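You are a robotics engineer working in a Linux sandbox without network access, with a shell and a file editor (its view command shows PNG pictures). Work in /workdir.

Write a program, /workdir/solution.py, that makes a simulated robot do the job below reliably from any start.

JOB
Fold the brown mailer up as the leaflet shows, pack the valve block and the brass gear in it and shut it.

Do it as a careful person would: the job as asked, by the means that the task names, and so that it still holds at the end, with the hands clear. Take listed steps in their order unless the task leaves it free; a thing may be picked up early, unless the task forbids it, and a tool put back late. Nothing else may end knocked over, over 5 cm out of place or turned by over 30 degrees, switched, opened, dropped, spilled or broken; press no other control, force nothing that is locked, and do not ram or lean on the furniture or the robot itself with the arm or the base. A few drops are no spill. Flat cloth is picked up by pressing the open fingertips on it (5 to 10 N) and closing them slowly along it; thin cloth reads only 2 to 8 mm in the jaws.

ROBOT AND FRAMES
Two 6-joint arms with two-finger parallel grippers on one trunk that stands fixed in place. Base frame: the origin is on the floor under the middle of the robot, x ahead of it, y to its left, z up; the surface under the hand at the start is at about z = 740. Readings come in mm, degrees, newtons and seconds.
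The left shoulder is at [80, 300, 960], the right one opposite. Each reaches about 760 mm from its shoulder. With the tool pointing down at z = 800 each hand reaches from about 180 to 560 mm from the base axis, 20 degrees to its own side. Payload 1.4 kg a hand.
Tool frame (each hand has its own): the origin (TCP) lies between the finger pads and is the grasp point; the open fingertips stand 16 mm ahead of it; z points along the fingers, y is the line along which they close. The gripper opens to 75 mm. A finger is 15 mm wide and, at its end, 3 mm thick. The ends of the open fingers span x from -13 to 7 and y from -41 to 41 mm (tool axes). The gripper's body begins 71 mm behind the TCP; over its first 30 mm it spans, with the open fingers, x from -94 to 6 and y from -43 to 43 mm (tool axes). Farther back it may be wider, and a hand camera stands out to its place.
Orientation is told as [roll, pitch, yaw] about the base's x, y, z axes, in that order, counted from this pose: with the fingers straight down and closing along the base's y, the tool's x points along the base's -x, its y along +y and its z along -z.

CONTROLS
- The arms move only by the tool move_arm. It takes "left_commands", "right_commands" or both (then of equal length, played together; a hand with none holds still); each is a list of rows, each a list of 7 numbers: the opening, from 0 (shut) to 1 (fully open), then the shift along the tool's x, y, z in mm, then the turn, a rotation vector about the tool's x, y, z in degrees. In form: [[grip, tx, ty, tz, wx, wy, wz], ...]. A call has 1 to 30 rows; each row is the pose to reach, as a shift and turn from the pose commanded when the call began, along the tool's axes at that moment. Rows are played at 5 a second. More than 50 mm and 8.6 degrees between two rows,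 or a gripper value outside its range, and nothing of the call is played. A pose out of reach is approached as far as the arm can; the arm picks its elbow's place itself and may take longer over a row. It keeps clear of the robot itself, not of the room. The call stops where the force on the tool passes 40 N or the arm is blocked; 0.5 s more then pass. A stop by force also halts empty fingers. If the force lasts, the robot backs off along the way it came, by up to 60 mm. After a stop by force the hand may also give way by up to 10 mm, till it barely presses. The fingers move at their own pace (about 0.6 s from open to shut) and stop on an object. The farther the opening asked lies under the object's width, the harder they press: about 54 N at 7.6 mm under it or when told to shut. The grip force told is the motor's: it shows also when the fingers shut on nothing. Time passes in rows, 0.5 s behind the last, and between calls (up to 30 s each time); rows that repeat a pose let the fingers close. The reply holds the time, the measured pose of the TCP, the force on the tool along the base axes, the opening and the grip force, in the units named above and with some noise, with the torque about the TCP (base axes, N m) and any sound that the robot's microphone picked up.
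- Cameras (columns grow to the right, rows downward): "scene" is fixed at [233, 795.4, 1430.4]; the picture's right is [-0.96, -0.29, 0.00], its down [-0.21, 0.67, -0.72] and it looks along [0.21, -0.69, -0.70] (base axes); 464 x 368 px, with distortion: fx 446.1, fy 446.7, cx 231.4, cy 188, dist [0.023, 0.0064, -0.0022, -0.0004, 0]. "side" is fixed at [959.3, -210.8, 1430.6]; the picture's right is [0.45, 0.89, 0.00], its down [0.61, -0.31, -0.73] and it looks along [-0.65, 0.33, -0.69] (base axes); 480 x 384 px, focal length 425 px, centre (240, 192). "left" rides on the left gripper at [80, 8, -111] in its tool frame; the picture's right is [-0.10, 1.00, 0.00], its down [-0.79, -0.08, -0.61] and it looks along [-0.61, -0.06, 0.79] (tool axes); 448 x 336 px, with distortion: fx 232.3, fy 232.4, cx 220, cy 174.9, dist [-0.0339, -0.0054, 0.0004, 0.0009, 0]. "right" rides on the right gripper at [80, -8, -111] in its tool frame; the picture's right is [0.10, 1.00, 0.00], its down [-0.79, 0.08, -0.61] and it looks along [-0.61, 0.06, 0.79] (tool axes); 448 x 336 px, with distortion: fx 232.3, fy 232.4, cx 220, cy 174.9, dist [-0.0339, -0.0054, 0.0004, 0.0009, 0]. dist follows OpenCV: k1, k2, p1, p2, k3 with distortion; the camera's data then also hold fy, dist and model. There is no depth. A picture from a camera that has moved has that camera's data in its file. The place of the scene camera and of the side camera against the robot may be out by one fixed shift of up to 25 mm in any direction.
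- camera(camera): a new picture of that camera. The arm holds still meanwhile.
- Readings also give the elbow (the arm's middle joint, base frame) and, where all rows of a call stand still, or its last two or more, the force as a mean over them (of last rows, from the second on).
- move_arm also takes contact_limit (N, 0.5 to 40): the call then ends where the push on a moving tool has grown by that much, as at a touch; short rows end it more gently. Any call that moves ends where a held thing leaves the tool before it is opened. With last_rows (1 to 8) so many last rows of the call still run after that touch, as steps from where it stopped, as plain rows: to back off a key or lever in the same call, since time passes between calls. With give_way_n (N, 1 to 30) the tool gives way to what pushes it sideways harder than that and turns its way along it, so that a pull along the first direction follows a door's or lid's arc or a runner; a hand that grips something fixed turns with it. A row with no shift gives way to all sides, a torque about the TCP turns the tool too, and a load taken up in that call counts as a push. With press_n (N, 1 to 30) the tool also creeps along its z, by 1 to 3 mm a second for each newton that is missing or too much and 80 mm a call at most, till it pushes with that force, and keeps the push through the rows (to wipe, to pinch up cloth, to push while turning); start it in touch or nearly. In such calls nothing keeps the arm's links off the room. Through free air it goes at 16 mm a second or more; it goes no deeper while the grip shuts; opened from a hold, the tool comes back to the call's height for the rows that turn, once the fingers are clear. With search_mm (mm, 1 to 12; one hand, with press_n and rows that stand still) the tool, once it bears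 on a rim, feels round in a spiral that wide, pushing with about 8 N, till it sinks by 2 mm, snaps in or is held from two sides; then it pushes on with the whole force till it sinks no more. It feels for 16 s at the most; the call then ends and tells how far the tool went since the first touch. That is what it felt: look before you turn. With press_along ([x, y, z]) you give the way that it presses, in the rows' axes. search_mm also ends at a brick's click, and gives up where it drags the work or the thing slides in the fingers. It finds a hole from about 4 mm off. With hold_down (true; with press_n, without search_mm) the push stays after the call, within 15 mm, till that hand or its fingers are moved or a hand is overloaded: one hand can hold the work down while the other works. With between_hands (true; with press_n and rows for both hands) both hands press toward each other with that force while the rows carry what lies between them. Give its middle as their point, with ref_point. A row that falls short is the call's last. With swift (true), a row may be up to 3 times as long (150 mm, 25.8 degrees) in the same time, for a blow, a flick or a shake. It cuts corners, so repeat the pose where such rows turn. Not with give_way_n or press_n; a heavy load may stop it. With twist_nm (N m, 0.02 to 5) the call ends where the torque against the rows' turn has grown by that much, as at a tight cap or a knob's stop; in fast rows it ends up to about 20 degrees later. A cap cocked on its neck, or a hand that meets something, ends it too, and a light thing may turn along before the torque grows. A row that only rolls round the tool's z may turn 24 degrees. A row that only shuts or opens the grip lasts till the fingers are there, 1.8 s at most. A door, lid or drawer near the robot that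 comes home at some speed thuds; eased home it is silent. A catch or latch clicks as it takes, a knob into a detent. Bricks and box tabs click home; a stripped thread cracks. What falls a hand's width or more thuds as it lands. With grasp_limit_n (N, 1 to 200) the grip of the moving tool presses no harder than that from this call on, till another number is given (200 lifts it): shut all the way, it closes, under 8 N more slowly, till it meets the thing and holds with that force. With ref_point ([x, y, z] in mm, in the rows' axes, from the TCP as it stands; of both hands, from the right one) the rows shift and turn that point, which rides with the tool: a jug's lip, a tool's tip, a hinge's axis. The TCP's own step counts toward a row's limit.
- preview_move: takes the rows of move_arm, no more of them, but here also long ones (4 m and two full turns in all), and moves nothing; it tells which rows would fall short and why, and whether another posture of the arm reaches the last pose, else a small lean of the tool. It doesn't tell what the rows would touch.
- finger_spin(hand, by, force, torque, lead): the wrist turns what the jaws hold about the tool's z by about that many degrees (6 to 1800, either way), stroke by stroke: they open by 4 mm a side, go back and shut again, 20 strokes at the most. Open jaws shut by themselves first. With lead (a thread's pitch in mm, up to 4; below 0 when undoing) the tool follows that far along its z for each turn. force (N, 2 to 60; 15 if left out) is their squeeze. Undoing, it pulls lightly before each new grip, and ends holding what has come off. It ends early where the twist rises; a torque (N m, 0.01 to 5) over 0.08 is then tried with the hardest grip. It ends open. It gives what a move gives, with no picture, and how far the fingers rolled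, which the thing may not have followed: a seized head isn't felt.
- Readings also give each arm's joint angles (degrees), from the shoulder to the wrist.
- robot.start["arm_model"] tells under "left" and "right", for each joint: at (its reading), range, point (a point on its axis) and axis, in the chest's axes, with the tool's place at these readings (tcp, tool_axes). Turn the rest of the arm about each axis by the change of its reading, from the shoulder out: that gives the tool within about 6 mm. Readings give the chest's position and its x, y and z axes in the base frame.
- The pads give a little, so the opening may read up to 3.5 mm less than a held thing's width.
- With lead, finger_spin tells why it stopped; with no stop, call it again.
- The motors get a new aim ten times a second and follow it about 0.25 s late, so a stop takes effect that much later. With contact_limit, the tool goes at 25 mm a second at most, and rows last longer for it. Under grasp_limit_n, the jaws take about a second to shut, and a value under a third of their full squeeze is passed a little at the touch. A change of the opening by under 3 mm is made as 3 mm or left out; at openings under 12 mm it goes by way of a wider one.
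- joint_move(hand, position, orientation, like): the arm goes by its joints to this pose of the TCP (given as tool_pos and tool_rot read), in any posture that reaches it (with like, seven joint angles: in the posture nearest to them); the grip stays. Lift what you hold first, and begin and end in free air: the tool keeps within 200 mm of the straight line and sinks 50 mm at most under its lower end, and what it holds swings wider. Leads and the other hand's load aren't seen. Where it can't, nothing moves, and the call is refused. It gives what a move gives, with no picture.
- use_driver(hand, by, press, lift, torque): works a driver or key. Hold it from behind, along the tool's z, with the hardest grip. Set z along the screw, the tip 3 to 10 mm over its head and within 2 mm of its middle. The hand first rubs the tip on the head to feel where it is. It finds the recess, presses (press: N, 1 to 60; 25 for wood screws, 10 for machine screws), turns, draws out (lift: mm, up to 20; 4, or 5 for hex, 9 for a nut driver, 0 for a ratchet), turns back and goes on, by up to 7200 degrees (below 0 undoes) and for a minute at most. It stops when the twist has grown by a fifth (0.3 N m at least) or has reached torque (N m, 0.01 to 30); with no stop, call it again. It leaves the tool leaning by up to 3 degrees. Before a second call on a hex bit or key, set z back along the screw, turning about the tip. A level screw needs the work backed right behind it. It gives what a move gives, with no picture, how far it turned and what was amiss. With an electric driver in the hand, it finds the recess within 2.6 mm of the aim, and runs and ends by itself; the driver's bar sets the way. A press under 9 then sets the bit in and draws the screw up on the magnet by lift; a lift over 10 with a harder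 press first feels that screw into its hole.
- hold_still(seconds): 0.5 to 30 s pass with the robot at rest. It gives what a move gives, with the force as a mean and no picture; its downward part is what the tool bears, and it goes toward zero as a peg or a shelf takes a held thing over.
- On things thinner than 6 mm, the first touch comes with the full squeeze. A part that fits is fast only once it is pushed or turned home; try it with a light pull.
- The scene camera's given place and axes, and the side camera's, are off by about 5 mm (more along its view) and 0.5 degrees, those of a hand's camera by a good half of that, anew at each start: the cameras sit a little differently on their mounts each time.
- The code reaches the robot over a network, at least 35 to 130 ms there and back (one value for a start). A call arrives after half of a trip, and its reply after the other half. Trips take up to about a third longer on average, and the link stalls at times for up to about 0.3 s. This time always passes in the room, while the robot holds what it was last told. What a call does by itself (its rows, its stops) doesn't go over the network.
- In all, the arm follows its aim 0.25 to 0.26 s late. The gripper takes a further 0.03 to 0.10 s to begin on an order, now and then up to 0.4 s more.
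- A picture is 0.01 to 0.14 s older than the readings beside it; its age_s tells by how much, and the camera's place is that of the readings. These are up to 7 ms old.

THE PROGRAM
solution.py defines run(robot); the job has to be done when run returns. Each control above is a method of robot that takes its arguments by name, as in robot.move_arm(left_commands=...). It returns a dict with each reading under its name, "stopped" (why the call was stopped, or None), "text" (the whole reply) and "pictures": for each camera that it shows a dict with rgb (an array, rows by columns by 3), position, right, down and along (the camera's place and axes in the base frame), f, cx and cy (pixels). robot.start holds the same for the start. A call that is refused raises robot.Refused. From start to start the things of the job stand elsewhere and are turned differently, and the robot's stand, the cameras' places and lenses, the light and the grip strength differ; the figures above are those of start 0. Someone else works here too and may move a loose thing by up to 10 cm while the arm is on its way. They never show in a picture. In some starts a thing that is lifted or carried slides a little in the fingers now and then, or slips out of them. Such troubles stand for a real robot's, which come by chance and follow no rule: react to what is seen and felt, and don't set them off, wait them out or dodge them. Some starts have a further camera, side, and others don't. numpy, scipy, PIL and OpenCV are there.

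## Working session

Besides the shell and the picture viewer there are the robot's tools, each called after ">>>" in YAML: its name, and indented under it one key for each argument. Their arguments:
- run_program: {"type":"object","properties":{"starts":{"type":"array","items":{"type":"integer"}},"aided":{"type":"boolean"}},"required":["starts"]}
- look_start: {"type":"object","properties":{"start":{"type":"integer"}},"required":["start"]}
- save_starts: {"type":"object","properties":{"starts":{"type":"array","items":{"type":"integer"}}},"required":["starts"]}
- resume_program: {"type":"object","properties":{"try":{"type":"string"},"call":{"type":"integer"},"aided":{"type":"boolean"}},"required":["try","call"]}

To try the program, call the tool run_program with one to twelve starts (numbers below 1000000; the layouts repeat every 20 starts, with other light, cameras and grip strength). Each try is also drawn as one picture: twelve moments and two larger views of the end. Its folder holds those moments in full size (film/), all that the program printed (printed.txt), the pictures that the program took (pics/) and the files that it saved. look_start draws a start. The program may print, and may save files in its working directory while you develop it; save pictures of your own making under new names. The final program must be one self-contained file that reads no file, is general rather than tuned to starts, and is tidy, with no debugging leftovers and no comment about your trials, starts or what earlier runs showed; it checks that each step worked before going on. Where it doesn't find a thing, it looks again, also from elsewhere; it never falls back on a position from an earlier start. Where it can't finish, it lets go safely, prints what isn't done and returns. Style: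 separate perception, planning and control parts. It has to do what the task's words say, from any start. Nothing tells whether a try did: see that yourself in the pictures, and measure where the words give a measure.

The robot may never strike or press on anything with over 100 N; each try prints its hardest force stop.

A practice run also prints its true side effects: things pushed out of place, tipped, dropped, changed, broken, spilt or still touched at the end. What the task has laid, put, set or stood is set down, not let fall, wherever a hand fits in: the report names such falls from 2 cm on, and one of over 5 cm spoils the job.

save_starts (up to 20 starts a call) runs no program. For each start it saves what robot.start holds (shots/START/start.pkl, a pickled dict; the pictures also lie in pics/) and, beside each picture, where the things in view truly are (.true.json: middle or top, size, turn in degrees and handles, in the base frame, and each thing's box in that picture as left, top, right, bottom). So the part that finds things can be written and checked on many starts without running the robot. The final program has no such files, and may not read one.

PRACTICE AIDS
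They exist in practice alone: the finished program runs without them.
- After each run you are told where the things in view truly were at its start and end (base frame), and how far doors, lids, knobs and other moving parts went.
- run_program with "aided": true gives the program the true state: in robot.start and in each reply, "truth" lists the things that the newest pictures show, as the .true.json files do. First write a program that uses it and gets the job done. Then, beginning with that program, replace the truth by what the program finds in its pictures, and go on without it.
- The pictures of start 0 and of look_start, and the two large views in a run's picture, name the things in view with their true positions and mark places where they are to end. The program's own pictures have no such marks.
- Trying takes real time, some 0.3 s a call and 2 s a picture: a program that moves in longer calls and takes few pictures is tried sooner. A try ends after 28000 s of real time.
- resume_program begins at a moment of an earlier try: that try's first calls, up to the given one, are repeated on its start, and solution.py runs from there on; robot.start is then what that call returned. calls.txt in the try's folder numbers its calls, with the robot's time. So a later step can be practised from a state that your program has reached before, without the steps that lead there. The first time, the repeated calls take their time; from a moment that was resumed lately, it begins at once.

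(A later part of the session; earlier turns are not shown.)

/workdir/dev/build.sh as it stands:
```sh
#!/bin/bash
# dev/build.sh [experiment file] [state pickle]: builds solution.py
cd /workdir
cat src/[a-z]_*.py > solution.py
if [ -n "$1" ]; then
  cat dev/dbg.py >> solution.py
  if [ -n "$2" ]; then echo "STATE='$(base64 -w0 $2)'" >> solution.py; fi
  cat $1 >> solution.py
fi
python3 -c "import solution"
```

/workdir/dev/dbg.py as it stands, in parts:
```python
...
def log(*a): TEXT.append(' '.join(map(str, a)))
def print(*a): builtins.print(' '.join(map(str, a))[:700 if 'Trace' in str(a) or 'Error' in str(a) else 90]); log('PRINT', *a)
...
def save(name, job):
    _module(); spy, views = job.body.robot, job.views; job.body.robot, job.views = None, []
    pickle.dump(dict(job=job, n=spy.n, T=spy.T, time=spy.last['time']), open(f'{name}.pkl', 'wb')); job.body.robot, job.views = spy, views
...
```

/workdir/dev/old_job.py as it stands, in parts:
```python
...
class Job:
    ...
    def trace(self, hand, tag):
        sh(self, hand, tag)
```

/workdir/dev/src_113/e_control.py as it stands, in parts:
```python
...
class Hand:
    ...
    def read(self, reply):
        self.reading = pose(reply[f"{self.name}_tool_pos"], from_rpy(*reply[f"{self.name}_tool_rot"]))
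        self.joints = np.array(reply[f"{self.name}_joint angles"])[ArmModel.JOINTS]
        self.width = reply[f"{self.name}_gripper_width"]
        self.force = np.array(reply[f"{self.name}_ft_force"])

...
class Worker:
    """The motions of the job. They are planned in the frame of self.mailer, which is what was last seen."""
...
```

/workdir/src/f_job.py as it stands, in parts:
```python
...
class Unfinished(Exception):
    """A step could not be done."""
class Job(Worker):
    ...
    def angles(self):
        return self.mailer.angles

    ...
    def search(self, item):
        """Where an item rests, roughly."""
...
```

View /workdir/pics/roll.png

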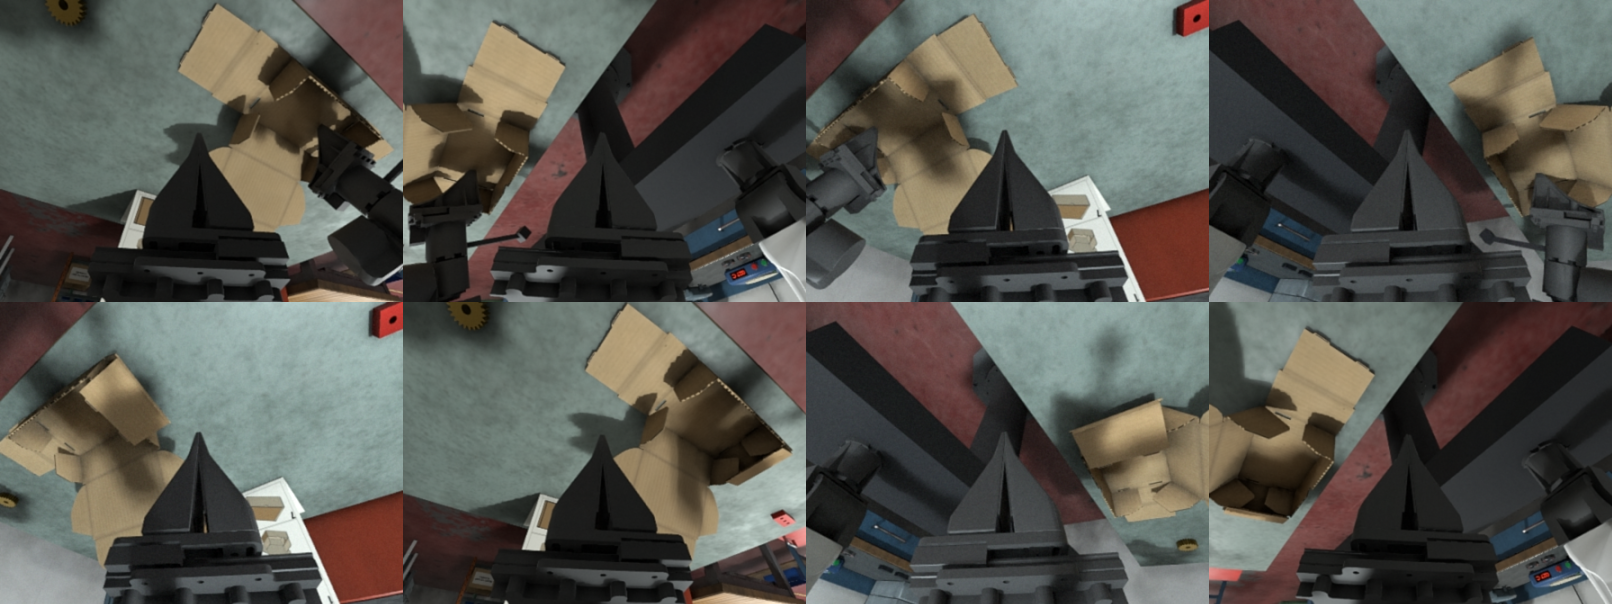

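>>> resume_program:
  try: "113_start78"
  call: 276
  aided: true

```text
start 78: the program ran to its end; ended at 619 s after 0 calls; force stops 0; side effects: mailer right front ear is still touched; mailer right back ear is still touched; mailer left inner is still touched; picture: runs/115_start78/film.png
truly, at the start (base frame, mm): brown mailer middle [430.0, 82.0, 741.0], turned -82.0 degrees; valve block middle [481.0, 479.0, 748.0], turned -95.0 degrees; brown mailer inside top [434.0, 83.0, 743.0], turned -82.0 degrees; brass gear middle [488.0, -265.0, 748.0], turned -96.0 degrees; brown mailer left front ear middle [328.0, 189.0, 741.0], turned to -0.0 degrees (shut 90.0, open 0.0); brown mailer front wall middle [343.0, 70.0, 741.0], turned to 0.0 degrees (shut 90.0, open 0.0); brown mailer left outer wall middle [413.0, 211.0, 741.0], turned to -0.0 degrees (shut 90.0, open 0.0); brown mailer left wall top middle [408.0, 246.0, 741.0], turned to 0.0 degrees (shut 90.0, open 0.0); brown mailer left inner wall middle [403.0, 280.0, 741.0], turned to 0.0 degrees (shut 90.0, open 0.0); brown mailer left back ear middle [500.0, 213.0, 741.0], turned to 0.0 degrees (shut 90.0, open 0.0); brown mailer right front ear middle [360.0, -48.0, 741.0], turned to -0.0 degrees (shut 90.0, open 0.0); brown mailer back wall middle [517.0, 94.0, 741.0], turned to -0.0 degrees (shut 90.0, open 0.0); brown mailer right outer wall middle [448.0, -47.0, 741.0], turned to -0.0 degrees (shut 90.0, open 0.0); brown mailer left lid wing middle [588.0, 215.0, 741.0], turned to 0.0 degrees (shut 90.0, open 0.0); brown mailer right wall top middle [452.0, -81.0, 741.0], turned to 0.0 degrees (shut 90.0, open 0.0); brown mailer right inner wall middle [457.0, -115.0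, 741.0], turned to 0.0 degrees (shut 90.0, open 0.0)
truly, at the end (base frame, mm): brown mailer middle [376.0, 1.0, 742.0], turned -89.0 degrees; valve block middle [481.0, 479.0, 748.0], turned -95.0 degrees; brown mailer inside top [380.0, 1.0, 743.0], turned -89.0 degrees; brass gear middle [424.0, -395.0, 748.0], turned -111.0 degrees; brown mailer left inner wall middle [375.0, 83.0, 839.0], turned to 7.3 degrees (shut 90.0, open 0.0); brown mailer right back ear middle [408.0, -94.0, 771.0], turned to 90.3 degrees (shut 90.0, open 0.0); brown mailer right front ear middle [346.0, -94.0, 772.0], turned to 90.4 degrees (shut 90.0, open 0.0); brown mailer left wall top middle [375.0, 98.0, 808.0], turned to 19.0 degrees (shut 90.0, open 0.0); brown mailer right outer wall middle [378.0, -129.0, 742.0], turned to 0.2 degrees (shut 90.0, open 0.0); brown mailer left lid wing middle [431.0, 111.0, 860.0], turned to -4.8 degrees (shut 90.0, open 0.0); brown mailer right wall top middle [378.0, -164.0, 742.0], turned to 1.1 degrees (shut 90.0, open 0.0); brown mailer left outer wall middle [375.0, 99.0, 773.0], turned to 90.3 degrees (shut 90.0, open 0.0); brown mailer left front ear middle [344.0, 95.0, 772.0], turned to 90.6 degrees (shut 90.0, open 0.0); brown mailer right lid wing middle [432.0, -109.0, 860.0], turned to 0.0 degrees (shut 90.0, open 0.0); brown mailer left back ear middle [406.0, 96.0, 771.0], turned to 89.8 degrees (shut 90.0, open 0.0); brown mailer back wall middle [432.0, 1.0, 773.0], turned to 91.7 degrees (shut 90.0, open 0.0)
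truly, parts that move: brown mailer left front ear turns from 90 (shut) to 0 (open) degrees: -0 at the start, -68.8 to 172 on the way, 90.6 at the end; brown mailer front wall turns from 90 (shut) to 0 (open) degrees: 0 at the start, 0 to 158.4 on the way, 89.7 at the end; brown mailer left outer wall turns from 90 (shut) to 0 (open) degrees: -0 at the start, -4.5 to 90.4 on the way, 90.3 at the end; brown mailer left wall top turns from 90 (shut) to 0 (open) degrees: 0 at the start, 0 to 25.8 on the way, 19 at the end; brown mailer left inner wall turns from 90 (shut) to 0 (open) degrees: 0 at the start, 0 to 14.2 on the way, 7.3 at the end; brown mailer left back ear turns from 90 (shut) to 0 (open) degrees: 0 at the start, 0 to 159.6 on the way, 89.8 at the end; brown mailer right front ear turns from 90 (shut) to 0 (open) degrees: -0 at the start, -68.8 to 172 on the way, 90.4 at the end; brown mailer back wall turns from 90 (shut) to 0 (open) degrees: -0 at the start, -0 to 91.7 on the way, 91.7 at the end
376.1 1.1 y0.6 t0 B=92 lfe=91 lbe=90 lo=90 lr=19 li=7 lw=-4 rfe=90 rbe=90

left [ -5.9  94.4 119.6] 22.1 [1.0, 2.1, 1.1]
right [  6.  -97.8  40. ] 2.0 [-9.2, -0.5, 24.3]
```

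>>> resume_program:
  try: "113_start78"
  call: 278
  aided: true

```text
start 78: the program ran to its end; ended at 623 s after 0 calls; force stops 0; side effects: mailer right front ear is still touched; mailer right back ear is still touched; mailer left inner is still touched; picture: runs/116_start78/film.png
truly, at the start (base frame, mm): brown mailer middle [430.0, 82.0, 741.0], turned -82.0 degrees; valve block middle [481.0, 479.0, 748.0], turned -95.0 degrees; brown mailer inside top [434.0, 83.0, 743.0], turned -82.0 degrees; brass gear middle [488.0, -265.0, 748.0], turned -96.0 degrees; brown mailer left front ear middle [328.0, 189.0, 741.0], turned to -0.0 degrees (shut 90.0, open 0.0); brown mailer front wall middle [343.0, 70.0, 741.0], turned to 0.0 degrees (shut 90.0, open 0.0); brown mailer left outer wall middle [413.0, 211.0, 741.0], turned to -0.0 degrees (shut 90.0, open 0.0); brown mailer left wall top middle [408.0, 246.0, 741.0], turned to 0.0 degrees (shut 90.0, open 0.0); brown mailer left inner wall middle [403.0, 280.0, 741.0], turned to 0.0 degrees (shut 90.0, open 0.0); brown mailer left back ear middle [500.0, 213.0, 741.0], turned to 0.0 degrees (shut 90.0, open 0.0); brown mailer right front ear middle [360.0, -48.0, 741.0], turned to -0.0 degrees (shut 90.0, open 0.0); brown mailer back wall middle [517.0, 94.0, 741.0], turned to -0.0 degrees (shut 90.0, open 0.0); brown mailer right outer wall middle [448.0, -47.0, 741.0], turned to -0.0 degrees (shut 90.0, open 0.0); brown mailer left lid wing middle [588.0, 215.0, 741.0], turned to 0.0 degrees (shut 90.0, open 0.0); brown mailer right wall top middle [452.0, -81.0, 741.0], turned to 0.0 degrees (shut 90.0, open 0.0); brown mailer right inner wall middle [457.0, -115.0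, 741.0], turned to 0.0 degrees (shut 90.0, open 0.0)
truly, at the end (base frame, mm): brown mailer middle [376.0, 1.0, 741.0], turned -89.0 degrees; valve block middle [481.0, 479.0, 748.0], turned -95.0 degrees; brown mailer inside top [380.0, 1.0, 743.0], turned -89.0 degrees; brass gear middle [424.0, -395.0, 748.0], turned -111.0 degrees; brown mailer left wall top middle [375.0, 99.0, 808.0], turned to 25.1 degrees (shut 90.0, open 0.0); brown mailer left inner wall middle [375.0, 68.0, 802.0], turned to 82.3 degrees (shut 90.0, open 0.0); brown mailer right back ear middle [408.0, -93.0, 771.0], turned to 90.9 degrees (shut 90.0, open 0.0); brown mailer right front ear middle [346.0, -94.0, 772.0], turned to 91.0 degrees (shut 90.0, open 0.0); brown mailer left outer wall middle [375.0, 100.0, 773.0], turned to 88.8 degrees (shut 90.0, open 0.0); brown mailer left front ear middle [343.0, 95.0, 772.0], turned to 90.6 degrees (shut 90.0, open 0.0); brown mailer left back ear middle [405.0, 96.0, 771.0], turned to 89.5 degrees (shut 90.0, open 0.0); brown mailer right outer wall middle [379.0, -129.0, 742.0], turned to 0.2 degrees (shut 90.0, open 0.0); brown mailer right wall top middle [379.0, -164.0, 742.0], turned to 1.1 degrees (shut 90.0, open 0.0); brown mailer left lid wing middle [432.0, 112.0, 860.0], turned to -3.0 degrees (shut 90.0, open 0.0); brown mailer right lid wing middle [435.0, -109.0, 860.0], turned to 0.0 degrees (shut 90.0, open 0.0); brown mailer front wall middle [320.0, 0.0, 773.0], turned to 89.8 degrees (shut 90.0, open 0.0)
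truly, parts that move: brown mailer left front ear turns from 90 (shut) to 0 (open) degrees: -0 at the start, -0 to 90.6 on the way, 90.6 at the end; brown mailer front wall turns from 90 (shut) to 0 (open) degrees: 0 at the start, 0 to 89.8 on the way, 89.8 at the end; brown mailer left outer wall turns from 90 (shut) to 0 (open) degrees: -0 at the start, -0 to 90.3 on the way, 88.8 at the end; brown mailer left wall top turns from 90 (shut) to 0 (open) degrees: 0 at the start, 0 to 26.2 on the way, 25.1 at the end; brown mailer left inner wall turns from 90 (shut) to 0 (open) degrees: 0 at the start, 0 to 82.3 on the way, 82.3 at the end; brown mailer left back ear turns from 90 (shut) to 0 (open) degrees: 0 at the start, 0 to 89.8 on the way, 89.5 at the end; brown mailer right front ear turns from 90 (shut) to 0 (open) degrees: -0 at the start, -0 to 91.5 on the way, 91 at the end; brown mailer back wall turns from 90 (shut) to 0 (open) degrees: -0 at the start, -0 to 92 on the way, 92 at the end
376.4 1.0 y0.9 t0 F=90 lfe=91 lbe=90 lo=89 lr=25 li=82 lw=-3 rfe=91 rbe=91

left [-9.9 81.2 71. ] 46.2 [-1.7, 2.2, 3.5]
right [  5.7 -97.   40. ] 2.0 [-6.0, 1.3, 20.8]
```

>>> resume_program:
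  try: "113_start78"
  call: 280
  aided: true

```text
start 78: the program ran to its end; ended at 627 s after 0 calls; force stops 0; side effects: mailer right front ear is still touched; mailer right back ear is still touched; mailer left side is still touched; mailer left inner is still touched; picture: runs/117_start78/film.png
truly, at the start (base frame, mm): brown mailer middle [430.0, 82.0, 741.0], turned -82.0 degrees; valve block middle [481.0, 479.0, 748.0], turned -95.0 degrees; brown mailer inside top [434.0, 83.0, 743.0], turned -82.0 degrees; brass gear middle [488.0, -265.0, 748.0], turned -96.0 degrees; brown mailer left front ear middle [328.0, 189.0, 741.0], turned to -0.0 degrees (shut 90.0, open 0.0); brown mailer front wall middle [343.0, 70.0, 741.0], turned to 0.0 degrees (shut 90.0, open 0.0); brown mailer left outer wall middle [413.0, 211.0, 741.0], turned to -0.0 degrees (shut 90.0, open 0.0); brown mailer left wall top middle [408.0, 246.0, 741.0], turned to 0.0 degrees (shut 90.0, open 0.0); brown mailer left inner wall middle [403.0, 280.0, 741.0], turned to 0.0 degrees (shut 90.0, open 0.0); brown mailer left back ear middle [500.0, 213.0, 741.0], turned to 0.0 degrees (shut 90.0, open 0.0); brown mailer right front ear middle [360.0, -48.0, 741.0], turned to -0.0 degrees (shut 90.0, open 0.0); brown mailer back wall middle [517.0, 94.0, 741.0], turned to -0.0 degrees (shut 90.0, open 0.0); brown mailer right outer wall middle [448.0, -47.0, 741.0], turned to -0.0 degrees (shut 90.0, open 0.0); brown mailer left lid wing middle [588.0, 215.0, 741.0], turned to 0.0 degrees (shut 90.0, open 0.0); brown mailer right wall top middle [452.0, -81.0, 741.0], turned to 0.0 degrees (shut 90.0, open 0.0); brown mailer right inner wall middle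 [457.0, -115.0, 741.0], turned to 0.0 degrees (shut 90.0, open 0.0)
truly, at the end (base frame, mm): brown mailer middle [377.0, 1.0, 741.0], turned -89.0 degrees; valve block middle [481.0, 479.0, 748.0], turned -95.0 degrees; brown mailer inside top [381.0, 1.0, 743.0], turned -89.0 degrees; brass gear middle [424.0, -395.0, 748.0], turned -111.0 degrees; brown mailer left inner wall middle [375.0, 85.0, 781.0], turned to 133.7 degrees (shut 90.0, open 0.0); brown mailer left outer wall middle [375.0, 99.0, 773.0], turned to 90.4 degrees (shut 90.0, open 0.0); brown mailer left wall top middle [375.0, 97.0, 808.0], turned to 27.0 degrees (shut 90.0, open 0.0); brown mailer left front ear middle [343.0, 95.0, 772.0], turned to 90.1 degrees (shut 90.0, open 0.0); brown mailer right back ear middle [409.0, -93.0, 771.0], turned to 91.1 degrees (shut 90.0, open 0.0); brown mailer right front ear middle [347.0, -94.0, 772.0], turned to 91.2 degrees (shut 90.0, open 0.0); brown mailer right outer wall middle [379.0, -129.0, 742.0], turned to 0.2 degrees (shut 90.0, open 0.0); brown mailer right wall top middle [380.0, -164.0, 742.0], turned to 1.1 degrees (shut 90.0, open 0.0); brown mailer right lid wing middle [434.0, -109.0, 860.0], turned to 0.0 degrees (shut 90.0, open 0.0); brown mailer left lid wing middle [431.0, 112.0, 860.0], turned to -2.7 degrees (shut 90.0, open 0.0); brown mailer front wall middle [320.0, 0.0, 773.0], turned to 89.8 degrees (shut 90.0, open 0.0); brown mailer back wall middle [432.0, 2.0, 773.0], turned to 91.5 degrees (shut 90.0, open 0.0)
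truly, parts that move: brown mailer left front ear turns from 90 (shut) to 0 (open) degrees: -0 at the start, -0 to 90.6 on the way, 90.1 at the end; brown mailer front wall turns from 90 (shut) to 0 (open) degrees: 0 at the start, 0 to 89.8 on the way, 89.8 at the end; brown mailer left outer wall turns from 90 (shut) to 0 (open) degrees: -0 at the start, -0 to 90.4 on the way, 90.4 at the end; brown mailer left wall top turns from 90 (shut) to 0 (open) degrees: 0 at the start, 0 to 27 on the way, 27 at the end; brown mailer left inner wall turns from 90 (shut) to 0 (open) degrees: 0 at the start, 0 to 133.8 on the way, 133.7 at the end; brown mailer left back ear turns from 90 (shut) to 0 (open) degrees: 0 at the start, 0 to 90.1 on the way, 90.1 at the end; brown mailer right front ear turns from 90 (shut) to 0 (open) degrees: -0 at the start, -0 to 91.5 on the way, 91.2 at the end; brown mailer back wall turns from 90 (shut) to 0 (open) degrees: -0 at the start, -0 to 92 on the way, 91.5 at the end
376.6 0.7 y0.9 t0 F=90 lfe=90 lbe=90 lo=90 lr=27 li=134 lw=-3 rfe=91 rbe=91

left [-9.5 85.9 47.1] 20.1 [-6.2, 4.8, 8.4]
right [  6.3 -95.5  40.3] 2.0 [-5.5, -2.2, 19.0]
```

```bash
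cd /workdir && sed -n '/^def on_back_ear/,/^# ---- items/p' src/d_planning.py | head -90
```

```text
def on_back_ear(wall_angle, opening=0.0, height=0.0):
    """The fingers take the back wall's ear by its faces and turn with the wall."""
    place = apply(ear_pose("back", wall_angle, 90), (HALF_DEPTH + 33, EAR_HINGE + 37, CARD / 2))
    return fingertip_at(place + height * (Z - 0.85 * X), finger_attitude(0, max(wall_angle - 45, -2) + height / 4, 0), opening, 0)


def at_side(angle):
    """Up to 90 degrees the side rises as one; from there to 270 the inner wall rolls over, ending between the fingers."""
    bend = max(angle - 90, 0)
    angles = {"left outer": min(angle, 90), "left rim": min(bend, 90), "left inner": max(bend - 90, 0)}
    panel = Mailer(np.eye(4), angles).panel_poses()["left inner"]
    lever = np.interp(angle, (40, 90), (45, 34))
    rot = finger_attitude(0, np.interp(angle, (10, 70, 150), (12, 30, 38)), np.interp(angle, (10, 90, 180, 250), (62, 22, 18, 0)))
    place = apply(panel, (0, 168.1 + lever, -np.interp(angle, (90, 180, 230), (5, 3, 0))))
    across = (HALF_WIDTH + CARD / 2 - place[1]) / rot[1, 1]
    opening = np.interp(angle, (90, 130), (0, 60)) if angle < 180 else min(60, across + 2)
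    force = CREASE_MOMENT * 112 / (lever + np.interp(angle, (90, 105), (70, 3))) * panel[:3, 2]
    if angle > 180:
        force[1] = -np.interp(angle, (180, 240), (0, 2))
    return fingertip_at(place, rot, opening, -1).pushing(force)


def on_rim(opening, height=0.0, force=0.0):
    """The fingers straddle the double wall, and the palm lies over its top."""
    rot = finger_attitude(0, 43, 0)
    return Way(pose(np.array([-30, 94.5, 68 + height]) - rot @ PALM, rot), opening, -force * Z, PALM)


def at_foot_of_side(opening, lean=0.0):
    """The fingertips straddle the double wall just over the floor."""
    return fingertip_at((0, 100.5 - max(opening, 12) / 2 + 3 * (opening > 0), 9.5), finger_attitude(0, 28, lean), opening, 0)


def lid_panel(name, lid=0.0, tuck=0.0, wing=0.0):
    return Mailer(np.eye(4), {"back": 90, "lid": lid, "tuck": tuck, "left wing": wing}).panel_poses()[name]


LID_ROOT, LID_END = HALF_DEPTH + WALL, HALF_DEPTH + WALL + LID


def on_front_wall(opening):
    return fingertip_at((-HALF_DEPTH, 25, 38), finger_attitude(-90, 30, 0), opening, 0)


def at_wing(angle):
    """The near finger pushes the wing round; the far one comes up behind the lid and bears against it."""
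    panel, lever = lid_panel("left wing", wing=angle), 36
    rot = finger_attitude(-90, np.interp(angle, (0, 60, 115), (52, 58, 76)), 0)
    place = apply(panel, (LID_ROOT + 50, HALF_LID + lever, -np.interp(angle, (0, 90), (5, 0))))
    opening = min(60, HALF_DEPTH + CARD / 2 + np.interp(angle, (105, 135), (14, 0)) - place[0])
    force = CREASE_MOMENT * 100 / lever * panel[:3, 2]
    force[0] = min(force[0], 0)
    return fingertip_at(place, rot, opening, -1).pushing(force * np.interp(angle, (130, 165), (1, 0)))


def on_tuck(angle, opening=0.0):
    """The fingers take the tuck by its faces and turn with it; opened, the upper one pushes it on."""
    place = apply(lid_panel("tuck", tuck=angle), (LID_END + 41, 25, 0 if opening else CARD / 2))
    return fingertip_at(place, finger_attitude(-90, 45, -min(angle, 72)), opening, 1)


JAW_DEPTH = 45.0


def over_tuck(depth):
    """The jaws go down over the lid and narrow, so that the near finger folds the tuck in between them."""
    far, near = np.interp(depth, (8, 32), (22, 2)), np.interp(depth, (-26, 0, 20, JAW_DEPTH), (-39, -45, -43, -38))
    place, opening = (HALF_DEPTH + CARD / 2 + far, 20, WALL + LID + 3 - depth), far - near
    force = np.interp(depth, (-25, 0, 25), (0, 4, 4)) * np.array([0.15, 0, -1])
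    return fingertip_at(place, finger_attitude(-90, 35, 0), opening, 1).pushing(force)


def carrying_lid(angle, opening=40.0, force=4.0):
    """Lid and tuck lie between the jaws and turn with the hand; the far pad bears on the lid's end."""
    lean = angle + min(angle / 2, 4)
    place = apply(lid_panel("lid", lid=angle), (LID_END + CARD / 2, 20, 0)) + JAW_DEPTH * np.array([sin(lean), 0, -cos(lean)])
    return fingertip_at(place, finger_attitude(-90, 35, -lean), opening, 1).pushing(-force * Z)


def astride_lid(lid, tuck, force=0.0):
    """One fingertip stands on the tuck and, once the hand may lean, one on the lid; each stays on its spot."""
    near = apply(lid_panel("tuck", lid=lid, tuck=tuck), (LID_END + 35, 20, 0))
    span = apply(lid_panel("lid", lid=lid), (LID_END - 42, 20, 0)) - near
    rot = finger_attitude(-90, 28, -max(np.degrees(np.arctan2(span[2], span[0])), 0))
    return fingertip_at(near - 2.5 * rot[:, 2], rot, np.linalg.norm(span), -1).pushing(-force * Z)


def on_lid(lid, lean, opening, force):
    """The far fingertip presses on the lid."""
    place = apply(lid_panel("lid", lid=lid), (LID_END - 42, 20, -2.5))
12:- Crease set ~0.57*(max-12), nearly no time/repeat effect => plan: overfold walls & ears to ~170 so they stand, then roll sides with a pinch
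13-- Two upright hands need >=110 mm between TCPs (else 'would meet the other arm'); camera stick meets robot shelf when tip x<~230 and low
14-- finger outer face: y=41 at z=16 to y=61 at z=-60 (open)
15-- Finger (tool x,z): tip x -5..6 at z=16; back edge (-13,6),(-30,-15),(-50,-37),(-80,-52),(-90,-58), top z=-70; thickness 3@16,4@4,6@-10,12@-25,19@-42,29@-60;
16-  body z -71..-101 x -94..6 y+-48; cylinder r30 at x=-43; camera cube ~24 at (84,+-8,-120) on a stick. Calibration data: runs/013_start17, 013_start10 (log.pkl)
17-- Real solution is built from src/*.py (dev/build.sh)
18-- Arm error model (dev/an1.py): joint offsets ~0.7deg (wrist ~1), gravity sag elbow .4, wrist pitch .5 deg per 100 mm lever, cam mount ~2 mm/.25 deg; residual ~1 mm
--
20:- Plan: back wall (ear lift, open finger, closed finger to 168, holder leaves at 125), drag to x=400, front wall, ears to ~115 (outer wall cams them in), side roll+squeeze, pack, wings roll+squeeze, tuck only ~110, shut
21-- src/c_perception.py, e_control.py, d_planning.py, f_job.py; dev/build.sh EXP [STATE]; dev/dbg.py debug helpers; dev/chk.py clearance checker
22-- Servo kp ~[400,370,400,17.7,18,7.3] Nm/rad, hidden flex ~400 big joints/80 wrist; friction deg [.05,.25,.18,.7,.72,.62] -> feed-forward in Hand.commands_for (Way has force). ALWAYS run experiments aided + try/finally.
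23-- Works: holder = closed tip, pushing(-12..-18 Z); edge lift = open finger lean 10, 8 N toward hinge along arc to 45 (ear rests 16). Hand parts must keep x>=168 when z<860 (shelf). Left hand yaw range about -160..+90.
24-- Crease moment seems a PLATEAU (ear ~0.1 Nm, wall ~0.3-0.45 Nm) after ~12 deg elastic; free-air ff = 2.9 mm/N sideways
25-- Two closed tips (4 N each, on outer walls) drag the blank fine (lateral ff 4 N slightly too much). Edge lift: finger must be pressed on table while sideways ff ramps, then release slowly (else it hops over the edge)
26-- Wall crease: k~0.022 Nm/deg up to peak ~0.45 Nm (15-20 deg+), ear softens later. Fingertip corner on card edge slips at tangential/radial ~0.7
--
--
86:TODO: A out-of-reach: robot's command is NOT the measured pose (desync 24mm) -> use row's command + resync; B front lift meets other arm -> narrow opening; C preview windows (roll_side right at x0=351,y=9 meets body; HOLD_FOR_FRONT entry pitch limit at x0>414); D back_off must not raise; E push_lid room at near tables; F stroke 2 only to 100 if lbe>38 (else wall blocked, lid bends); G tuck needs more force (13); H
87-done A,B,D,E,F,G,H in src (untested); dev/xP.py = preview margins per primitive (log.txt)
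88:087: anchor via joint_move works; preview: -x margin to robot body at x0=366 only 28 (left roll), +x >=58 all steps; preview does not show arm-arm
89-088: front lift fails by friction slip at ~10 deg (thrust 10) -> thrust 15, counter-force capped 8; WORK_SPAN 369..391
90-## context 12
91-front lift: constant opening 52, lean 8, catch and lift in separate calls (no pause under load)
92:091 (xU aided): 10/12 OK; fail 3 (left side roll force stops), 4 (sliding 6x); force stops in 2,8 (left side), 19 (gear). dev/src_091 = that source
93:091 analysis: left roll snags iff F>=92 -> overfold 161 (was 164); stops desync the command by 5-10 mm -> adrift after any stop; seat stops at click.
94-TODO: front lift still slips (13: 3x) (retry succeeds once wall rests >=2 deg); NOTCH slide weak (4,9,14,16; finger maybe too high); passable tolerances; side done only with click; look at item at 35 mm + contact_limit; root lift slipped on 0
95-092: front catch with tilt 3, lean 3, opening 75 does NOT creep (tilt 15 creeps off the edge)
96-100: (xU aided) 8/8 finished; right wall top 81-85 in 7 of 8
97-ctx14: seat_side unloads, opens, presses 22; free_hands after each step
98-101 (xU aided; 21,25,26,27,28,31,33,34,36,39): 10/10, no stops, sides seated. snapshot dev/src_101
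99-102: see() widely (relocated + all bent loose), recovering() ctx manager; test resumed OK
```

```bash
cd /workdir && sed -n '/^CARD/,/^class Mailer/p' src/b_models.py | head -60; for d in runs/100_* runs/101_* runs/105_* runs/114_* runs/091_*; do [ -f $d/trace.txt ] && python3 - $d <<'E'
import sys,re
L=open(sys.argv[1]+'/trace.txt').read().split('\n')
st={}
for i,l in enumerate(L):
    if '>>' in l: st.update(re.findall(r'(\w+)=(-?\d+)',l.split('>>')[1]))
    if 'roll_side' in l and 'turn_back_wall' in L[i-1]:
        p=L[i-1]; print(sys.argv[1][5:], re.search(r'err=\S+',p)[0], re.search(r'F=\d+',p)[0], {k:st.get(k) for k in ('B','F','lw','lr','li')}, re.search(r'err=\S+',l)[0], re.search(r'P=\S+',l)[0], '| next', re.search(r'F=\d+',L[i+1])[0], re.search(r'F=\d+',L[i+2])[0],re.search(r'F=\d+',L[i+3])[0]); break
E
done | sed "s/'//g"
```

```text
CARD = 3.0
HALF_DEPTH, HALF_WIDTH = 56.5, 98.2
WALL = 62.7
EAR_HINGE, EAR = 95.0, 52.0
LID, HALF_LID = 109.8, 86.7


def _mirrored(half):
    return half + [(u, -v) for u, v in reversed(half)]


def _blank():
    """name -> (parent, point on the crease, crease axis, outline in the flat blank)"""
    d, top = HALF_DEPTH, HALF_DEPTH + WALL
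    front = [(-110.2, 0.1), (-113, 7), (-119.9, 10), (-119.9, 95), (-d, 95)]
    tuck = [(229, 82.6), (268.5, 82.6), (276.5, 78.7), (282.5, 72.5), (286.2, 62)]
    panels = {
        "floor": (None, None, None, _mirrored([(-d, HALF_WIDTH), (d, HALF_WIDTH)])),
        "front": ("floor", (-d, 0), Y, _mirrored(front)),
        "back": ("floor", (d, 0), -Y, _mirrored([(d, 95), (top, 95)])),
        "lid": ("back", (top, 0), -Y, _mirrored([(top, HALF_LID), (229, HALF_LID)])),
        "tuck": ("lid", (229, 0), -Y, _mirrored(tuck)),
    }
    ear = [(59.5, 95), (59.5, 147.5), (101.3, 147.5), (116.3, 122.8), (117.3, 95)]
    wing = [(121, HALF_LID), (124.2, 100), (135.2, 115.8), (149.2, 128.8), (169.2, 141.2), (204.5, 141.2), (222.6, HALF_LID)]
    outer = [(-58, HALF_WIDTH), (-58, 161.4), (58, 161.4), (58, HALF_WIDTH)]
    rim = [(-54.3, 161.4), (-54.3, 168.1), (54.3, 168.1), (54.3, 161.4)]
    edge = [(51.4, 229.3), (40.5, 229.3), (38, 232.3), (22, 232.3), (19.5, 229.3)]
    inner = [(-53.9, 168.1), (53.9, 168.1)] + edge + [(-u, v) for u, v in reversed(edge)]
    for hand, s in SIDE.items():
        for name, parent, hinge, outline in (
                ("front ear", "front", EAR_HINGE, [(-u, v) for u, v in ear]),
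                ("back ear", "back", EAR_HINGE, ear),
                ("wing", "lid", HALF_LID, wing),
                ("outer", "floor", HALF_WIDTH, outer),
                ("rim", f"{hand} outer", 161.4, rim),
                ("inner", f"{hand} rim", 168.1, inner)):
            panels[f"{hand} {name}"] = (parent, (0, s * hinge), s * X, [(u, s * v) for u, v in outline])
    return panels


PANELS = _blank()
SIDE_PARTS = ("outer", "rim", "inner")
CREASES = [name for name in PANELS if name != "floor"]
OUTLINES = {name: np.array([(u, v, CARD / 2) for u, v in p[3]]) for name, p in PANELS.items()}


class Mailer:
100_start0 err=-3.5,-2.7,-2.9 F=22 {B: 90, F: 90, lw: None, lr: 74, li: 12} err=-5.8,1.1,-5.4 P=2,-2,-3 | next F=6 F=8 F=9
100_start12 err=-2.9,-1.8,-4.8 F=9 {B: 90, F: 89, lw: None, lr: 71, li: 13} err=-7.3,1.4,-6.8 P=1,0,-4 | next F=6 F=6 F=12
100_start18 err=-3.0,-0.9,-3.9 F=13 {B: 90, F: 90, lw: None, lr: 72, li: 12} err=-8.3,1.4,-6.5 P=1,-1,-3 | next F=8 F=8 F=7
100_start19 err=-4.1,-1.3,-4.9 F=16 {B: 89, F: 89, lw: None, lr: 72, li: 12} err=-8.1,0.6,-6.8 P=2,-1,-3 | next F=7 F=6 F=5
100_start2 err=-2.4,-1.0,-3.5 F=14 {B: 90, F: 92, lw: None, lr: 74, li: 12} err=-7.4,0.3,-6.1 P=1,-2,-3 | next F=6 F=5 F=11
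100_start3 err=-4.8,0.2,-4.4 F=18 {B: 89, F: 90, lw: None, lr: 76, li: 12} err=-7.3,1.4,-7.0 P=1,-1,-2 | next F=8 F=5 F=11
100_start4 err=-3.7,-1.3,-3.5 F=15 {B: 89, F: 92, lw: None, lr: 72, li: 12} err=-7.3,1.4,-7.1 P=1,-0,-4 | next F=6 F=7 F=9
100_start9 err=-4.2,-1.1,-3.6 F=16 {B: 90, F: 90, lw: None, lr: 72, li: 12} err=-7.7,1.3,-5.1 P=1,-1,-3 | next F=9 F=7 F=10
101_start21 err=-3.5,-2.2,-5.0 F=14 {B: 90, F: 92, lw: None, lr: 77, li: 12} err=-7.9,-0.2,-8.2 P=0,-2,-4 | next F=7 F=3 F=9
101_start25 err=-2.5,-1.9,-3.1 F=16 {B: 90, F: 92, lw: None, lr: 72, li: 12} err=-7.0,1.4,-7.0 P=1,-1,-4 | next F=6 F=5 F=11
101_start26 err=-5.5,-0.6,-5.0 F=9 {B: 89, F: 89, lw: None, lr: 75, li: 12} err=-8.5,0.8,-6.5 P=1,-1,-4 | next F=6 F=7 F=6
101_start27 err=-4.6,0.6,-5.3 F=10 {B: 91, F: 92, lw: None, lr: 76, li: 12} err=-7.9,1.3,-7.9 P=1,-2,-4 | next F=7 F=6 F=11
101_start28 err=-5.1,-1.4,-4.8 F=16 {B: 89, F: 89, lw: None, lr: 71, li: 12} err=-7.9,1.6,-6.5 P=2,-1,-3 | next F=8 F=7 F=8
101_start31 err=-5.1,-1.2,-5.7 F=8 {B: 90, F: 92, lw: None, lr: 71, li: 13} err=-5.3,0.6,-4.4 P=0,-1,-5 | next F=6 F=7 F=10
101_start33 err=-3.7,-1.3,-5.1 F=13 {B: 91, F: 92, lw: None, lr: 74, li: 12} err=-6.2,0.1,-7.5 P=1,-1,-4 | next F=7 F=4 F=5
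101_start34 err=-4.7,-1.0,-4.2 F=11 {B: 89, F: 92, lw: None, lr: 72, li: 12} err=-6.4,-0.3,-6.2 P=0,-1,-4 | next F=4 F=6 F=6
101_start36 err=-4.1,-2.1,-5.8 F=13 {B: 90, F: 89, lw: None, lr: 72, li: 12} err=-7.5,0.7,-6.8 P=0,-1,-4 | next F=4 F=6 F=5
101_start39 err=-3.7,-1.5,-5.6 F=10 {B: 89, F: 89, lw: None, lr: 72, li: 12} err=-6.6,0.6,-6.5 P=0,-1,-4 | next F=9 F=8 F=8
105_start42 err=-4.7,-0.9,-4.2 F=25 {B: 89, F: 92, lw: None, lr: 76, li: 12} err=-5.7,1.2,-6.6 P=1,-1,-2 | next F=9 F=6 F=6
105_start49 err=-5.1,-0.6,-3.9 F=21 {B: 90, F: 92, lw: None, lr: 75, li: 12} err=-8.4,2.4,-5.8 P=0,-1,-5 | next F=6 F=8 F=8
105_start52 err=-4.3,-0.9,-4.9 F=12 {B: 90, F: 90, lw: None, lr: 71, li: 13} err=-8.2,-1.0,-5.8 P=3,-1,-2 | next F=8 F=6 F=5
114_start78 err=-3.9,-0.1,-4.4 F=20 {B: 91, F: 92, lw: None, lr: 74, li: 12} err=-6.7,-0.0,-6.9 P=1,-1,-3 | next F=8 F=7 F=11
091_start0 err=-2.8,-2.1,-0.8 F=23 {B: 85, F: 92, lw: -1, lr: 75, li: 12} err=-6.8,1.1,-6.2 P=1,-1,-4 | next F=9 F=9 F=2
091_start1 err=-2.9,-1.7,-3.6 F=19 {B: 88, F: 92, lw: None, lr: 78, li: 12} err=-5.6,1.1,-7.6 P=1,-1,-4 | next F=18 F=27 F=12
091_start13 err=-2.4,-0.4,-3.6 F=10 {B: 89, F: 92, lw: None, lr: 68, li: 18} err=-7.9,0.3,-8.1 P=1,-2,-5 | next F=23 F=26 F=12
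091_start14 err=-3.4,-0.9,-5.1 F=22 {B: 89, F: 92, lw: None, lr: 73, li: 13} err=-8.3,-1.4,-7.0 P=2,-3,-4 | next F=5 F=5 F=10
091_start16 err=-4.0,-0.7,-3.3 F=18 {B: 90, F: 92, lw: None, lr: 78, li: 12} err=-5.8,2.4,-7.2 P=2,-0,-3 | next F=5 F=5 F=10
091_start19 err=-4.1,-1.1,-3.8 F=19 {B: 90, F: 92, lw: None, lr: 72, li: 13} err=-8.6,-0.0,-6.0 P=1,-1,-2 | next F=4 F=5 F=7
091_start2 err=-3.9,-1.5,-4.7 F=12 {B: 91, F: 92, lw: None, lr: 72, li: 13} err=-8.5,0.6,-5.8 P=0,-1,-4 | next F=20 F=25 F=8
091_start3 err=-3.0,-2.8,-7.8 F=15 {B: 89, F: 92, lw: None, lr: 71, li: 12} err=-5.6,2.0,-4.3 P=2,-1,-3 | next F=24 F=26 F=3
091_start6 err=-4.6,-0.3,-3.9 F=11 {B: 90, F: 92, lw: None, lr: 73, li: 12} err=-6.1,0.4,-6.3 P=1,-0,-3 | next F=19 F=27 F=8
091_start8 err=-5.8,0.9,-5.1 F=16 {B: 89, F: 92, lw: None, lr: 68, li: 17} err=-6.9,-0.8,-7.9 P=1,-2,-4 | next F=3 F=4 F=11
091_start9 err=-4.9,-2.0,-4.0 F=16 {B: 90, F: 92, lw: None, lr: 73, li: 12} err=-6.6,-0.3,-6.5 P=1,-2,-3 | next F=20 F=26 F=5
```

```bash
cd /workdir && cat > dev/x55.py <<'E'
FIRST, LAST = 8, 8
_turn = Worker.turn_back_wall
Worker.turn_back_wall = lambda self, hand, to: _turn(self, hand, 94 if to > 80 else to)
_see = Job.see
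def see(self):
    _see(self)
    if self.angles['left inner'] > 30 or self.body.clicked:
        save('r', self); log('=== SAVED', self.body.robot.n); raise Unfinished('saved')
Job.see = see
E
dev/build.sh dev/x55.py runs/114_start78/s8.pkl
```

```text
(no output)
```

>>> resume_program:
  try: "114_start78"
  call: 306
  aided: true

```text
start 78: the program ran to its end; ended at 731 s after 63 calls; force stops 0; side effects: none; picture: runs/118_start78/film.png
truly, at the start (base frame, mm): brown mailer middle [430.0, 82.0, 741.0], turned -82.0 degrees; valve block middle [481.0, 479.0, 748.0], turned -95.0 degrees; brown mailer inside top [434.0, 83.0, 743.0], turned -82.0 degrees; brass gear middle [488.0, -265.0, 748.0], turned -96.0 degrees; brown mailer left front ear middle [328.0, 189.0, 741.0], turned to -0.0 degrees (shut 90.0, open 0.0); brown mailer front wall middle [343.0, 70.0, 741.0], turned to 0.0 degrees (shut 90.0, open 0.0); brown mailer left outer wall middle [413.0, 211.0, 741.0], turned to -0.0 degrees (shut 90.0, open 0.0); brown mailer left wall top middle [408.0, 246.0, 741.0], turned to 0.0 degrees (shut 90.0, open 0.0); brown mailer left inner wall middle [403.0, 280.0, 741.0], turned to 0.0 degrees (shut 90.0, open 0.0); brown mailer left back ear middle [500.0, 213.0, 741.0], turned to 0.0 degrees (shut 90.0, open 0.0); brown mailer right front ear middle [360.0, -48.0, 741.0], turned to -0.0 degrees (shut 90.0, open 0.0); brown mailer back wall middle [517.0, 94.0, 741.0], turned to -0.0 degrees (shut 90.0, open 0.0); brown mailer right outer wall middle [448.0, -47.0, 741.0], turned to -0.0 degrees (shut 90.0, open 0.0); brown mailer left lid wing middle [588.0, 215.0, 741.0], turned to 0.0 degrees (shut 90.0, open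 0.0); brown mailer right wall top middle [452.0, -81.0, 741.0], turned to 0.0 degrees (shut 90.0, open 0.0); brown mailer right inner wall middle [457.0, -115.0, 741.0], turned to 0.0 degrees (shut 90.0, open 0.0)
truly, at the end (base frame, mm): brown mailer middle [384.0, 2.0, 741.0], turned -93.0 degrees; valve block middle [481.0, 479.0, 748.0], turned -95.0 degrees; brown mailer inside top [388.0, 2.0, 743.0], turned -93.0 degrees; brass gear middle [430.0, -396.0, 748.0], turned -111.0 degrees; brown mailer right inner wall middle [372.0, -197.0, 744.0], turned to 0.7 degrees (shut 90.0, open 0.0); brown mailer left wall top middle [391.0, 139.0, 794.0], turned to 39.4 degrees (shut 90.0, open 0.0); brown mailer left inner wall middle [390.0, 110.0, 807.0], turned to 72.2 degrees (shut 90.0, open 0.0); brown mailer right wall top middle [374.0, -163.0, 742.0], turned to 1.1 degrees (shut 90.0, open 0.0); brown mailer left outer wall middle [390.0, 120.0, 766.0], turned to 51.1 degrees (shut 90.0, open 0.0); brown mailer left front ear middle [358.0, 99.0, 771.0], turned to 89.4 degrees (shut 90.0, open 0.0); brown mailer right front ear middle [347.0, -93.0, 771.0], turned to 86.4 degrees (shut 90.0, open 0.0); brown mailer right outer wall middle [376.0, -128.0, 742.0], turned to 0.7 degrees (shut 90.0, open 0.0); brown mailer right lid wing middle [496.0, -115.0, 842.0], turned to 0.0 degrees (shut 90.0, open 0.0); brown mailer right back ear middle [429.0, -97.0, 780.0], turned to 87.1 degrees (shut 90.0, open 0.0); brown mailer left back ear middle [440.0, 96.0, 780.0], turned to 84.7 degrees (shut 90.0, open 0.0); brown mailer left lid wing middle [509.0, 105.0, 842.0], turned to -1.4 degrees (shut 90.0, open 0.0)
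truly, parts that move: brown mailer left front ear turns from 90 (shut) to 0 (open) degrees: -0 at the start, -71.7 to 172 on the way, 89.4 at the end; brown mailer front wall turns from 90 (shut) to 0 (open) degrees: 0 at the start, 0 to 159.4 on the way, 90.4 at the end; brown mailer left outer wall turns from 90 (shut) to 0 (open) degrees: -0 at the start, -0 to 90.5 on the way, 51.1 at the end; brown mailer left wall top turns from 90 (shut) to 0 (open) degrees: 0 at the start, 0 to 74.3 on the way, 39.4 at the end; brown mailer left inner wall turns from 90 (shut) to 0 (open) degrees: 0 at the start, 0 to 135.2 on the way, 72.2 at the end; brown mailer left back ear turns from 90 (shut) to 0 (open) degrees: 0 at the start, 0 to 161 on the way, 84.7 at the end; brown mailer right front ear turns from 90 (shut) to 0 (open) degrees: -0 at the start, -71.7 to 172 on the way, 86.4 at the end; brown mailer back wall turns from 90 (shut) to 0 (open) degrees: -0 at the start, -0 to 122.4 on the way, 58.2 at the end
STOPPED 8 saved
383.6 2.0 y-3.2 t0 F=90? B=58? lfe=89 lbe=85 lo=51 lr=39 li=72 rfe=86 rbe=87
```

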